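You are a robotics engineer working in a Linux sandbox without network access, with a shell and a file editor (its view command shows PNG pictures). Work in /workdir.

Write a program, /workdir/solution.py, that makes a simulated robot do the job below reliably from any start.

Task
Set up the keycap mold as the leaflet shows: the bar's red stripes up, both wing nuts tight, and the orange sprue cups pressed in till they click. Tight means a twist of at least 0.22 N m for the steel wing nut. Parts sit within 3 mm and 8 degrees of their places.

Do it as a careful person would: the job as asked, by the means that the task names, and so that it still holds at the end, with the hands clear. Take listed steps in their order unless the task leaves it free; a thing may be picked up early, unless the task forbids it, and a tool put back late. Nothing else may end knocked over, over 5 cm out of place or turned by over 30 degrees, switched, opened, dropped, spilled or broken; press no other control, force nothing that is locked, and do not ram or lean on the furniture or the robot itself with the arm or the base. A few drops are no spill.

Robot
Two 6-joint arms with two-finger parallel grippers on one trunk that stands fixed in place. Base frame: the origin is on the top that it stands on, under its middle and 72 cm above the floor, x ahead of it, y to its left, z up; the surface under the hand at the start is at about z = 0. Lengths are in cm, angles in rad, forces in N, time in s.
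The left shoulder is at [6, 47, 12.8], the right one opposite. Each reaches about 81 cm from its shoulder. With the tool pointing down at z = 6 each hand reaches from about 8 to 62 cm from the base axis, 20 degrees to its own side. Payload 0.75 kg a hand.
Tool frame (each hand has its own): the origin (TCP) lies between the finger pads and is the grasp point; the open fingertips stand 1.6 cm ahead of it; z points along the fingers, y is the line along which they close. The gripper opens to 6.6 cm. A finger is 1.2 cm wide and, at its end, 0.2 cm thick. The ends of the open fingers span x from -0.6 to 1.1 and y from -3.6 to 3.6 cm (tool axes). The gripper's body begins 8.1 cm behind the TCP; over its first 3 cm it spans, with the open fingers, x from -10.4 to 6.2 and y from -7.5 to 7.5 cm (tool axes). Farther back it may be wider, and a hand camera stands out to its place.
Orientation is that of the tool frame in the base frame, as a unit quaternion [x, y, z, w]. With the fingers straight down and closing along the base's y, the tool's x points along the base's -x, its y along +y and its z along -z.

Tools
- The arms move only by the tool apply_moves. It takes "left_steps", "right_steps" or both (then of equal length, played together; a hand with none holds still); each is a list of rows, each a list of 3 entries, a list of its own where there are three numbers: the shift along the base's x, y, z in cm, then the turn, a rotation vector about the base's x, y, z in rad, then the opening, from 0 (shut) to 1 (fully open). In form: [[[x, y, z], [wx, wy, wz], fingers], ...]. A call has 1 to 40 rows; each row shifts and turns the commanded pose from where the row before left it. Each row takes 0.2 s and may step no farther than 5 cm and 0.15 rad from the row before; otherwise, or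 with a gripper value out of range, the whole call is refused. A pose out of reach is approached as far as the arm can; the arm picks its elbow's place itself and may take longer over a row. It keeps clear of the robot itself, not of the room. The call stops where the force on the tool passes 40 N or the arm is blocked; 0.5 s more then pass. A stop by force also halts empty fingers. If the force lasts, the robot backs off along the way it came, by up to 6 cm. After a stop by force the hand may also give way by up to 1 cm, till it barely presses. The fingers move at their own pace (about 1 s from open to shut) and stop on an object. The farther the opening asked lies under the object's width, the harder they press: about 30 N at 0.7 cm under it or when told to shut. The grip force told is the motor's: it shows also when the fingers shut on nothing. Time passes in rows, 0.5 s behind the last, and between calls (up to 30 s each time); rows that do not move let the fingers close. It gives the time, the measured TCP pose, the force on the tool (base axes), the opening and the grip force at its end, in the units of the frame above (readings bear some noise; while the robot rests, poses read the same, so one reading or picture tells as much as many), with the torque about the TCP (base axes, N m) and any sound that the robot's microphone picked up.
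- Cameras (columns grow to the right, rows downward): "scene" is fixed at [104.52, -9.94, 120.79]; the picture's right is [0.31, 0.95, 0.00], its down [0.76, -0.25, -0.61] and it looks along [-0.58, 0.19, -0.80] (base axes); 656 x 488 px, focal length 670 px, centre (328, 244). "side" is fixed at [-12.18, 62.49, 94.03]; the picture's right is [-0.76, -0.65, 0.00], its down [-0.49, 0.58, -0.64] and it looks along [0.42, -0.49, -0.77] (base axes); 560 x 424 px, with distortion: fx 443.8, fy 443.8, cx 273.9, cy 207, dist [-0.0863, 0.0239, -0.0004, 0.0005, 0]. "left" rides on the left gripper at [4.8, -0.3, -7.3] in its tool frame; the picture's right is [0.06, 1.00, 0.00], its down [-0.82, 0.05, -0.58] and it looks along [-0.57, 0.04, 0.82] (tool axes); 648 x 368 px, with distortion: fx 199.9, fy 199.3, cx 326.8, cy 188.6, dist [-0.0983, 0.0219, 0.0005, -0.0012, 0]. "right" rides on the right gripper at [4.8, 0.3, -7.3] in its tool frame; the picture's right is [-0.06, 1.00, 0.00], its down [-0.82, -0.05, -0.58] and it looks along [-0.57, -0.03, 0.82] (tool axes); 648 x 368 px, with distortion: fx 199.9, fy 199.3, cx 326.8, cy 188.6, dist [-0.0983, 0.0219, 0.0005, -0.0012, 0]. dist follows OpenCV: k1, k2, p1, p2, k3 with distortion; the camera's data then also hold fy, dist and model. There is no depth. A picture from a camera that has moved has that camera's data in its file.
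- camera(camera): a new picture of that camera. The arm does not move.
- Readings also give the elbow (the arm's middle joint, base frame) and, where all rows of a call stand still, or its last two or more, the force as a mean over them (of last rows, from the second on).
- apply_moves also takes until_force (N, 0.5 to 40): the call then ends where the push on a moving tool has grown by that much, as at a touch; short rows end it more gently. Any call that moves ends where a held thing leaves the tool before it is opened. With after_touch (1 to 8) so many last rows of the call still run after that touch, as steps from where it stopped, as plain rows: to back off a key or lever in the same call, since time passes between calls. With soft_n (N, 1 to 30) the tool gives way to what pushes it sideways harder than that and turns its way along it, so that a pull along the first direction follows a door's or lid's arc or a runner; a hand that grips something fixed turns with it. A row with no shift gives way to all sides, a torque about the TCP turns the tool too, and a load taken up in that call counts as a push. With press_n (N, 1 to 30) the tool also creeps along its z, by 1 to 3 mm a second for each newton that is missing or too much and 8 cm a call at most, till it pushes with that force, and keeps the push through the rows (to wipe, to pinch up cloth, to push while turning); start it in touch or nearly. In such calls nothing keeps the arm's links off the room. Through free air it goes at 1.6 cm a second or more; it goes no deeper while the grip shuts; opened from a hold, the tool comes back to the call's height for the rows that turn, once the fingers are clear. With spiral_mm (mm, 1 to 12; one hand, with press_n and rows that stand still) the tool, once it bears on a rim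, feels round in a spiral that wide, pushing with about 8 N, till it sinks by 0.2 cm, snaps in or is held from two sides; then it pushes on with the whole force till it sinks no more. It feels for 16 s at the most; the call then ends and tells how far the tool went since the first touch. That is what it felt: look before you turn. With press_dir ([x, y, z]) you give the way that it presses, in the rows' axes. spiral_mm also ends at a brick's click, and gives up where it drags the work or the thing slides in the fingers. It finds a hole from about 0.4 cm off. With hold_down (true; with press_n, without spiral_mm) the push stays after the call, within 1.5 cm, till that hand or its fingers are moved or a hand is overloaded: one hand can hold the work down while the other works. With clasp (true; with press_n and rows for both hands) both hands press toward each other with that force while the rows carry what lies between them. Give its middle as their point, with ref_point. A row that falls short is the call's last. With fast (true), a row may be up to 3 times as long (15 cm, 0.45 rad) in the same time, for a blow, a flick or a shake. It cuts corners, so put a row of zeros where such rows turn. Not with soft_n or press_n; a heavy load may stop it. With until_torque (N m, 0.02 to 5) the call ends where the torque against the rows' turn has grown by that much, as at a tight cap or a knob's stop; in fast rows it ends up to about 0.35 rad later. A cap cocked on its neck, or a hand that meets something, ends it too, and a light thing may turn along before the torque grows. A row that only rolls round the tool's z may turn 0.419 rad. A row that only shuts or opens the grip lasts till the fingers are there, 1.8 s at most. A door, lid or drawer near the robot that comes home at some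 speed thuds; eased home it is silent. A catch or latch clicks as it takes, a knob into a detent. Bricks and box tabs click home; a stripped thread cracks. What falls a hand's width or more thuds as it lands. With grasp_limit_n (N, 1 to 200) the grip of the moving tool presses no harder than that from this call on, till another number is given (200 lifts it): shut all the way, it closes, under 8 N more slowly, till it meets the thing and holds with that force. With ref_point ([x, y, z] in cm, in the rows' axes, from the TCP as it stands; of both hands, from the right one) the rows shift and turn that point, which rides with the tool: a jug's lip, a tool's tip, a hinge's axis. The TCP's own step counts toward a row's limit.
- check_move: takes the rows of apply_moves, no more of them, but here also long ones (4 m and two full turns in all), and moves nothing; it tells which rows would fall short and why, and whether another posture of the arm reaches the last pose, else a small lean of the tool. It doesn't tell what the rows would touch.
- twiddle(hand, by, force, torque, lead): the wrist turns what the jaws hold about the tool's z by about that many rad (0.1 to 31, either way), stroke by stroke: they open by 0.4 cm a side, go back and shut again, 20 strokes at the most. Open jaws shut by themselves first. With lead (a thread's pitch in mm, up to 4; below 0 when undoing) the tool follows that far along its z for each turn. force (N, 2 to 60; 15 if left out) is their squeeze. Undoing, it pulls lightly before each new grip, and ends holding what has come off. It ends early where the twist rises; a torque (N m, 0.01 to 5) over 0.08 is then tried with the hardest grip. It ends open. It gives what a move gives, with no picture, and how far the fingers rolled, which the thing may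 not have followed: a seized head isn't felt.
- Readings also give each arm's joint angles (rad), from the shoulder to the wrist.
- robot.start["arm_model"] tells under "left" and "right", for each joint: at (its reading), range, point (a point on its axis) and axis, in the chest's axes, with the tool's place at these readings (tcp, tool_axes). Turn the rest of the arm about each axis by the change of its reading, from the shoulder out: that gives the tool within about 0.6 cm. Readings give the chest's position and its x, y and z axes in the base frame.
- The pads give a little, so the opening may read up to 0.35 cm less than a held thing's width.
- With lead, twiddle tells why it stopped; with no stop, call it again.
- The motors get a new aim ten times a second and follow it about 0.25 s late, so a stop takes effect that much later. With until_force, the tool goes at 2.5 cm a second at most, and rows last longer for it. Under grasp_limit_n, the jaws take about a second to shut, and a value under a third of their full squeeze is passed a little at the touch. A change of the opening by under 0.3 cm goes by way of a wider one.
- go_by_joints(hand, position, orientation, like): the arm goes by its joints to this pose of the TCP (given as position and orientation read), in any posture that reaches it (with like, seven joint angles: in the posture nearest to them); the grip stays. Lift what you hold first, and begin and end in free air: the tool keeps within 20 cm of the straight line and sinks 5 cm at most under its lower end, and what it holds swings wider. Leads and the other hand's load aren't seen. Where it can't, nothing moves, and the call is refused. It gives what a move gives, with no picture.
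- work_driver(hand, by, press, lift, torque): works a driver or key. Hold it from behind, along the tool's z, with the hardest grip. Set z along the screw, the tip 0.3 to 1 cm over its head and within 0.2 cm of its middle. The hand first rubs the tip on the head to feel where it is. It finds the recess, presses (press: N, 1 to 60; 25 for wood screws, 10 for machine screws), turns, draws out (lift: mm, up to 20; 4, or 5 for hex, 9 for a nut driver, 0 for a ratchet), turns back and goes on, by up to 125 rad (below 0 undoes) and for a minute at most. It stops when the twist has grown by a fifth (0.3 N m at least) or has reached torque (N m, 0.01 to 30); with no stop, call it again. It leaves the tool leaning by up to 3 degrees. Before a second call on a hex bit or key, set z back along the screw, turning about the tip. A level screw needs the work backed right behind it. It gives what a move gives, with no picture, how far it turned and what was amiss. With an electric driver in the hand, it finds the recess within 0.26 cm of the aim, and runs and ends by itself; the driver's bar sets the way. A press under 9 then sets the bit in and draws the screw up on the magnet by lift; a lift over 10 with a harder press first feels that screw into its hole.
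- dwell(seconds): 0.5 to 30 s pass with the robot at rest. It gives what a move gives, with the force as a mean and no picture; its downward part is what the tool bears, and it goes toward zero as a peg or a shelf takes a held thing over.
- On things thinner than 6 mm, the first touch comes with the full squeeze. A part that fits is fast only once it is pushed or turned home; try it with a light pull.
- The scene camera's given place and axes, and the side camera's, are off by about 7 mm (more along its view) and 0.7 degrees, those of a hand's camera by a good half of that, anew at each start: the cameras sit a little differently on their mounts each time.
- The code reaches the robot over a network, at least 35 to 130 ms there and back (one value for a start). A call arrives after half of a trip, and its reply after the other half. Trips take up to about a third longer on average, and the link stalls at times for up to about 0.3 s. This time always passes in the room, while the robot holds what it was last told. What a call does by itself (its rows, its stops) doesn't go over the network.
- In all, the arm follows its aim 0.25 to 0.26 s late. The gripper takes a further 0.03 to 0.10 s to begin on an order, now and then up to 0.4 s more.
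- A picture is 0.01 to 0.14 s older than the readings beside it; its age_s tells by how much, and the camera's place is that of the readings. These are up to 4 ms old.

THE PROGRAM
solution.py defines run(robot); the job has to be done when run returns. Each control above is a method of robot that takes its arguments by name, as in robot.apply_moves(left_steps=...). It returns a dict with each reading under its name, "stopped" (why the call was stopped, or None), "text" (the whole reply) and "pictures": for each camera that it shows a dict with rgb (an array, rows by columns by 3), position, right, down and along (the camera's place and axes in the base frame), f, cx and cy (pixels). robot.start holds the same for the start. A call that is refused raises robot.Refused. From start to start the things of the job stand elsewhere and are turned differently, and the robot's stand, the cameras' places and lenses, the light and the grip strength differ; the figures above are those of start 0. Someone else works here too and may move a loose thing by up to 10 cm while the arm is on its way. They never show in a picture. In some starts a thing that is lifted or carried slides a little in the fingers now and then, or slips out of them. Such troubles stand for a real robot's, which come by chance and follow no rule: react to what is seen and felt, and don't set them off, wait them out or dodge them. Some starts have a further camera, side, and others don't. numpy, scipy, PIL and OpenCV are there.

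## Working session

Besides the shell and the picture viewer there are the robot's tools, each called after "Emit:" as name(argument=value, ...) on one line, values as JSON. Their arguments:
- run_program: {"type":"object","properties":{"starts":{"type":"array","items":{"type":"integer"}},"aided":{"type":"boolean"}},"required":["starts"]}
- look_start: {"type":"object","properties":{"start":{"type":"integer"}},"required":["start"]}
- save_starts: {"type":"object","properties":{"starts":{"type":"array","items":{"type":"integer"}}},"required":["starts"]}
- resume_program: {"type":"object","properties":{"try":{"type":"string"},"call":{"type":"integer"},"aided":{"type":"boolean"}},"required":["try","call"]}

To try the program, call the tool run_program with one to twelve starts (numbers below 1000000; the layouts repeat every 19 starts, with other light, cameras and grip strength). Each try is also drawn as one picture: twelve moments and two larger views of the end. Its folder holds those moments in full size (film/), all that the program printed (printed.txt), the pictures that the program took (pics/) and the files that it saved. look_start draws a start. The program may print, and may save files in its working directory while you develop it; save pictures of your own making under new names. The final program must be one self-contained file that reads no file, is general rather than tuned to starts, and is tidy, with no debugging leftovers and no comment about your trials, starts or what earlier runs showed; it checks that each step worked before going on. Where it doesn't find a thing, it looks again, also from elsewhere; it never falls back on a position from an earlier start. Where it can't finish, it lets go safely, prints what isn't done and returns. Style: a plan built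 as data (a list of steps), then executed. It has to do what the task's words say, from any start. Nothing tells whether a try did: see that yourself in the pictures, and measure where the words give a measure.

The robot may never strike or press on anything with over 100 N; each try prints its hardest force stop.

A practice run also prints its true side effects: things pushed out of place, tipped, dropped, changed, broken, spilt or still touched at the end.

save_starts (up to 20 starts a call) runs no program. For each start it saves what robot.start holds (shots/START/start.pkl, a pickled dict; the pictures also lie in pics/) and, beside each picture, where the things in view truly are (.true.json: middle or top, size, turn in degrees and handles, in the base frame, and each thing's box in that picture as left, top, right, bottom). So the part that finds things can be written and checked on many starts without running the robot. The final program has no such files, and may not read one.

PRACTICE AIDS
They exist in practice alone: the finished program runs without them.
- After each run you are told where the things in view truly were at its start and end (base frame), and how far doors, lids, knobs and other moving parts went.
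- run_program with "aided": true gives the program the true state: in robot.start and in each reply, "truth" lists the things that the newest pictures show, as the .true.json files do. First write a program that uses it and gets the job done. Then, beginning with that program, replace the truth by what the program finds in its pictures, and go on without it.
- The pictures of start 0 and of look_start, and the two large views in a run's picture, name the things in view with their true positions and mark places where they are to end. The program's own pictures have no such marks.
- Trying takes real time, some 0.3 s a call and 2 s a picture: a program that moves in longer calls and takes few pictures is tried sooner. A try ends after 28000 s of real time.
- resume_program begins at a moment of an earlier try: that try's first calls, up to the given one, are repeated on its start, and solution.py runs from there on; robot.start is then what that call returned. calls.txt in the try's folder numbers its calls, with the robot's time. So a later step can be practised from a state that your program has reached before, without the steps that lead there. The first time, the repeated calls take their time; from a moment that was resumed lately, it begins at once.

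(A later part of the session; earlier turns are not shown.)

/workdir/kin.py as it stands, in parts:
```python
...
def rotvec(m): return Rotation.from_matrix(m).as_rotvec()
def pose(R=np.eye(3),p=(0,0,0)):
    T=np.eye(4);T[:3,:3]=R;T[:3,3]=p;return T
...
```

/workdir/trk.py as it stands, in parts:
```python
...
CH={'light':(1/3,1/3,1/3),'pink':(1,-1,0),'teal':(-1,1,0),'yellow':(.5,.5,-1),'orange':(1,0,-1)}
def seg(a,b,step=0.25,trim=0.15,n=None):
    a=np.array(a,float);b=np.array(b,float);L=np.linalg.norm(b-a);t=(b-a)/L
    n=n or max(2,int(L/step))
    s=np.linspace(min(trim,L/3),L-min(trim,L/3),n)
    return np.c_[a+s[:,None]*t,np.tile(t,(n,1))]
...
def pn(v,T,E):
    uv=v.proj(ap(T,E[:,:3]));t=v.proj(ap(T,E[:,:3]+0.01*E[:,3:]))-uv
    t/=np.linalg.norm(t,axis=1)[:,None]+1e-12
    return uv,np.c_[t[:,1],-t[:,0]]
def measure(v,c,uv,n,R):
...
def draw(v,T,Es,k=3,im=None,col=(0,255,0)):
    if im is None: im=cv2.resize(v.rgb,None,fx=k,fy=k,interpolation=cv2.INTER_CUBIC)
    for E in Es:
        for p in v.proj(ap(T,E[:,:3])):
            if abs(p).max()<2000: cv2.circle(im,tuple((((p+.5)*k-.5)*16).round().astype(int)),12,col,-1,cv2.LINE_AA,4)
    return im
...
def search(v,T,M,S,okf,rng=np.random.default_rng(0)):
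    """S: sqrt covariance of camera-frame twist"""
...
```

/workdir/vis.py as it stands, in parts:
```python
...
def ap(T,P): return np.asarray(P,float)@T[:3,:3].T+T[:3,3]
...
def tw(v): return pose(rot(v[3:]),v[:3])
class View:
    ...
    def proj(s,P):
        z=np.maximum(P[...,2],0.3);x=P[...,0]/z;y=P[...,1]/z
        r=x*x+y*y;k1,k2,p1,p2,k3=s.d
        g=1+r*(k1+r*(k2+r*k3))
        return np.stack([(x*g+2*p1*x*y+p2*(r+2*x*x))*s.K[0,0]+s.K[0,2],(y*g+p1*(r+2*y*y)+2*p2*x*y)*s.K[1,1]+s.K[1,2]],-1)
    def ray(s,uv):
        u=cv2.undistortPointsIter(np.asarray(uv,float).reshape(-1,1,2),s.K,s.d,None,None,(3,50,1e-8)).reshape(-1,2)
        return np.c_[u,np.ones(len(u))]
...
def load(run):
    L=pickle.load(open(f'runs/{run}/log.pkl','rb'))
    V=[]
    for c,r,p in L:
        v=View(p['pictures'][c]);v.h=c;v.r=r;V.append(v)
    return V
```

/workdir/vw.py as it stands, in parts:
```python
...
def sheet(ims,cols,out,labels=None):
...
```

```bash
cd /workdir; cat > bf.py <<'E'
from trk import *
CH['dark']=(-1/3,-1/3,-1/3)
NOM={'left':pose(rot([-0.49,-0.462,1.461]),[4.77,-.3,-7.29]),'right':pose(rot([-0.469,-0.499,1.576]),[4.77,.3,-7.29])}
P0=dict(ax=.45,bx=-.5,dy=0.0,ix=-.25,iy=0,ox=.3,oy=.35,oy0=.15,ty=0.0)
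def model(p,w):
    o=[]
    for s in (1,-1):
        y=w/2+p['dy']
        A=np.array([p['ax'],y+p['ty'],1.6]);B=np.array([p['bx'],y-p['ty'],1.6]);A2=A+[0,p['oy0'],0]
        E=np.vstack([seg(A2+3*np.array([p['ox'],p['oy'],-1]),A2,n=14,trim=.25),seg(A,B,n=8,trim=.15),seg(B,B+4*np.array([p['ix'],p['iy'],-1]),n=14,trim=.25)])
        if s<0: E=E*[1,-1,1,-1,1,-1]
        o.append(E)
    return np.vstack(o)
G=[]
for s in range(20):
    st=pickle.load(open(f'shots/{s}/start.pkl','rb'))
    for h in NOM:
        v=View(st['pictures'][h]);v.w=st[h+'_grip_width'];G.append([h,[v],s])
def add(run,s,idx):
    V=load(run)
    for i in idx:
        v=V[i];v.w=v.r[v.h+'_grip_width'];G[s*2+(v.h=='right')][1].append(v)
add('002_start3',3,[0,1,2,3,5,7,11])
for s in (0,1,4): add(f'003_start{s}',s,[21,22,8,36])
allok=lambda v,T,E,uv:np.ones(len(E),bool)
def corr(vs,T,p,R):
    C=[]
    for v in vs:
        E=model(p,v.w);uv,n=pn(v,T,E);d,g=measure(v,'dark',uv,n,R);C.append((uv+d[:,None]*n,n,g>5))
    return [np.concatenate(x) for x in zip(*C)]
def pts(vs,p): return np.vstack([model(p,v.w)[:,:3] for v in vs])
def res(v,T,P,C): return ((v.proj(ap(T,P[C[2]]))-C[0][C[2]])*C[1][C[2]]).sum(1)
SD=np.array([.25,.25,.4,.005,.005,.005])
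v=G[6][1][0];T=NOM['left']
for y,uv in [(-3.3,[(257,149),(260,166),(246,198)]),(3.3,[(391,157),(386,173),(395,198)])]:
    d=v.ray(uv)@T[:3,:3].T;print(T[:3,3]+d*((y-T[1,3])/d[:,1])[:,None])
p=dict(P0);keys=list(p);X=[]
for it in range(8):
    H=0;g=0;al=[]
    for gi,(h,vs,s) in enumerate(G):
        T0=inv(NOM[h]);v=vs[0]
        if it in (0,3):
            T=search(v,T0,[('dark',model(p,v.w))],np.diag(SD),allok)@NOM[h];v.dm={}
            X[gi:gi+1]=[np.r_[T[:3,3],rotvec(T[:3,:3])]]
        x=X[gi];P=pts(vs,p)
        for R in ([7,5,5] if it<3 else [3,2,2]):
            C=corr(vs,tw(x)@T0,p,R);r=res(v,tw(x)@T0,P,C);w=1/np.sqrt(1+(r/(R/4))**2)/.5
            A=np.array([(res(v,tw(x+e*1e-5)@T0,P,C)-r)/1e-5 for e in np.eye(6)]).T*w[:,None]
            A=np.vstack([A,np.diag(1/SD)]);rr=np.r_[r*w,x/SD];x0=x
            x=x-np.linalg.lstsq(A,rr,rcond=None)[0]
        X[gi]=x;al.append(np.median(abs(r)))
        Jp=np.array([(res(v,tw(x0)@T0,pts(vs,{**p,k:p[k]+1e-4}),C)-r)/1e-4 for k in keys]).T*w[:,None]
        Jp=np.vstack([Jp,np.zeros((6,len(keys)))]);Jp-=A@np.linalg.lstsq(A,Jp,rcond=None)[0]
        H=H+Jp.T@Jp;g=g+Jp.T@rr
    d=-np.linalg.solve(H+np.diag([1e8 if k=='oy0' else 10 for k in keys]),g)
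    for k,x in zip(keys,d):p[k]+=x
    print({k:round(float(x),3) for k,x in p.items()},np.median(al),max(al))
Y=[]
for (h,vs,s),x in zip(G,X):
    T=inv(tw(x)@inv(NOM[h]));Y.append(x)
    if s in (0,1,4): print(s,h,T[:3,3],np.degrees(x[3:]))
Y=np.array(Y);print(Y[::2].mean(0),Y[1::2].mean(0),Y.std(0))
sheet([draw(G[i][1][j],tw(X[i])@inv(NOM[G[i][0]]),[model(p,G[i][1][j].w)])[350:900,450:1450] for i,j in [(0,1),(1,1),(7,4),(9,1)]],2,'v/b.png')
for s,h,c,d in [(0,'left',[4.765,-.307,-7.279],[.114,-.076,.536]),(0,'right',[4.648,.256,-7.298],[-.019,-.695,-.102]),(1,'left',[4.76,-.295,-7.268],[-.207,.054,.149]),(1,'right',[4.625,.377,-7.31],[-.152,.216,-.087]),(4,'left',[4.763,-.284,-7.273],[-.043,.111,-.203]),(4,'right',[4.767,.425,-7.304],[.504,.144,.392])]: print('he',s,h,c+NOM[h][:3,:3]@d)
E
time python3 bf.py
```

```text
[[ 0.807 -3.3    1.269]
 [-0.145 -3.3    1.352]
 [-0.399 -3.3   -0.905]]
[[ 0.439  3.3    1.959]
 [-0.597  3.3    2.077]
 [-0.811  3.3    0.115]]
{'ax': 0.872, 'bx': -0.102, 'dy': 0.003, 'ix': -0.329, 'iy': 0.073, 'ox': 0.212, 'oy': 0.417, 'oy0': 0.15, 'ty': 0.003} 0.9334596926243073 1.3327029794322927
{'ax': 0.903, 'bx': -0.109, 'dy': 0.016, 'ix': -0.33, 'iy': 0.084, 'ox': 0.216, 'oy': 0.389, 'oy0': 0.15, 'ty': 0.002} 0.20869627594688953 1.8250682651792145
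{'ax': 0.889, 'bx': -0.105, 'dy': 0.008, 'ix': -0.348, 'iy': 0.093, 'ox': 0.204, 'oy': 0.428, 'oy0': 0.15, 'ty': 0.004} 0.07839336059904728 0.20803745090756878
{'ax': 0.888, 'bx': -0.106, 'dy': 0.009, 'ix': -0.347, 'iy': 0.093, 'ox': 0.204, 'oy': 0.429, 'oy0': 0.15, 'ty': 0.003} 0.05882846377728899 0.08485659584312158
{'ax': 0.888, 'bx': -0.106, 'dy': 0.009, 'ix': -0.347, 'iy': 0.093, 'ox': 0.204, 'oy': 0.43, 'oy0': 0.15, 'ty': 0.003} 0.057201749644609036 0.0884807258834923
{'ax': 0.888, 'bx': -0.106, 'dy': 0.009, 'ix': -0.347, 'iy': 0.093, 'ox': 0.204, 'oy': 0.429, 'oy0': 0.15, 'ty': 0.003} 0.0577988931902855 0.08841939270408244
{'ax': 0.888, 'bx': -0.106, 'dy': 0.009, 'ix': -0.346, 'iy': 0.093, 'ox': 0.204, 'oy': 0.429, 'oy0': 0.15, 'ty': 0.003} 0.05660980474147027 0.08881286531577731
{'ax': 0.888, 'bx': -0.106, 'dy': 0.009, 'ix': -0.347, 'iy': 0.093, 'ox': 0.204, 'oy': 0.43, 'oy0': 0.15, 'ty': 0.003} 0.05672582797651034 0.08881040662433085
0 left [ 4.624 -0.304 -6.29 ] [-0.269 -0.136  0.124]
0 right [ 5.352  0.342 -7.058] [-0.227  0.179 -0.013]
1 left [ 4.727 -0.531 -7.23 ] [ 0.229 -0.003  0.074]
1 right [ 4.779  0.154 -7.688] [-0.36   0.448  0.092]
4 left [ 4.882 -0.338 -7.976] [ 0.163 -0.325  0.461]
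4 right [ 4.416  0.731 -7.147] [-0.34   0.165  0.271]
[ 0.033 -0.023 -0.079  0.001 -0.003  0.003] [-0.055  0.002  0.179 -0.001  0.002 -0.001] [0.221 0.286 0.384 0.003 0.004 0.004]
he 0 left [ 4.526 -0.179 -6.797]
he 0 right [ 5.275  0.276 -6.981]
he 1 left [ 4.618 -0.494 -7.177]
he 1 right [ 4.508  0.218 -7.505]
he 4 left [ 4.786 -0.328 -7.503]
he 4 right [ 4.393  0.907 -7.066]
real	0m5.043s
user	0m8.108s
sys	0m0.340s
```

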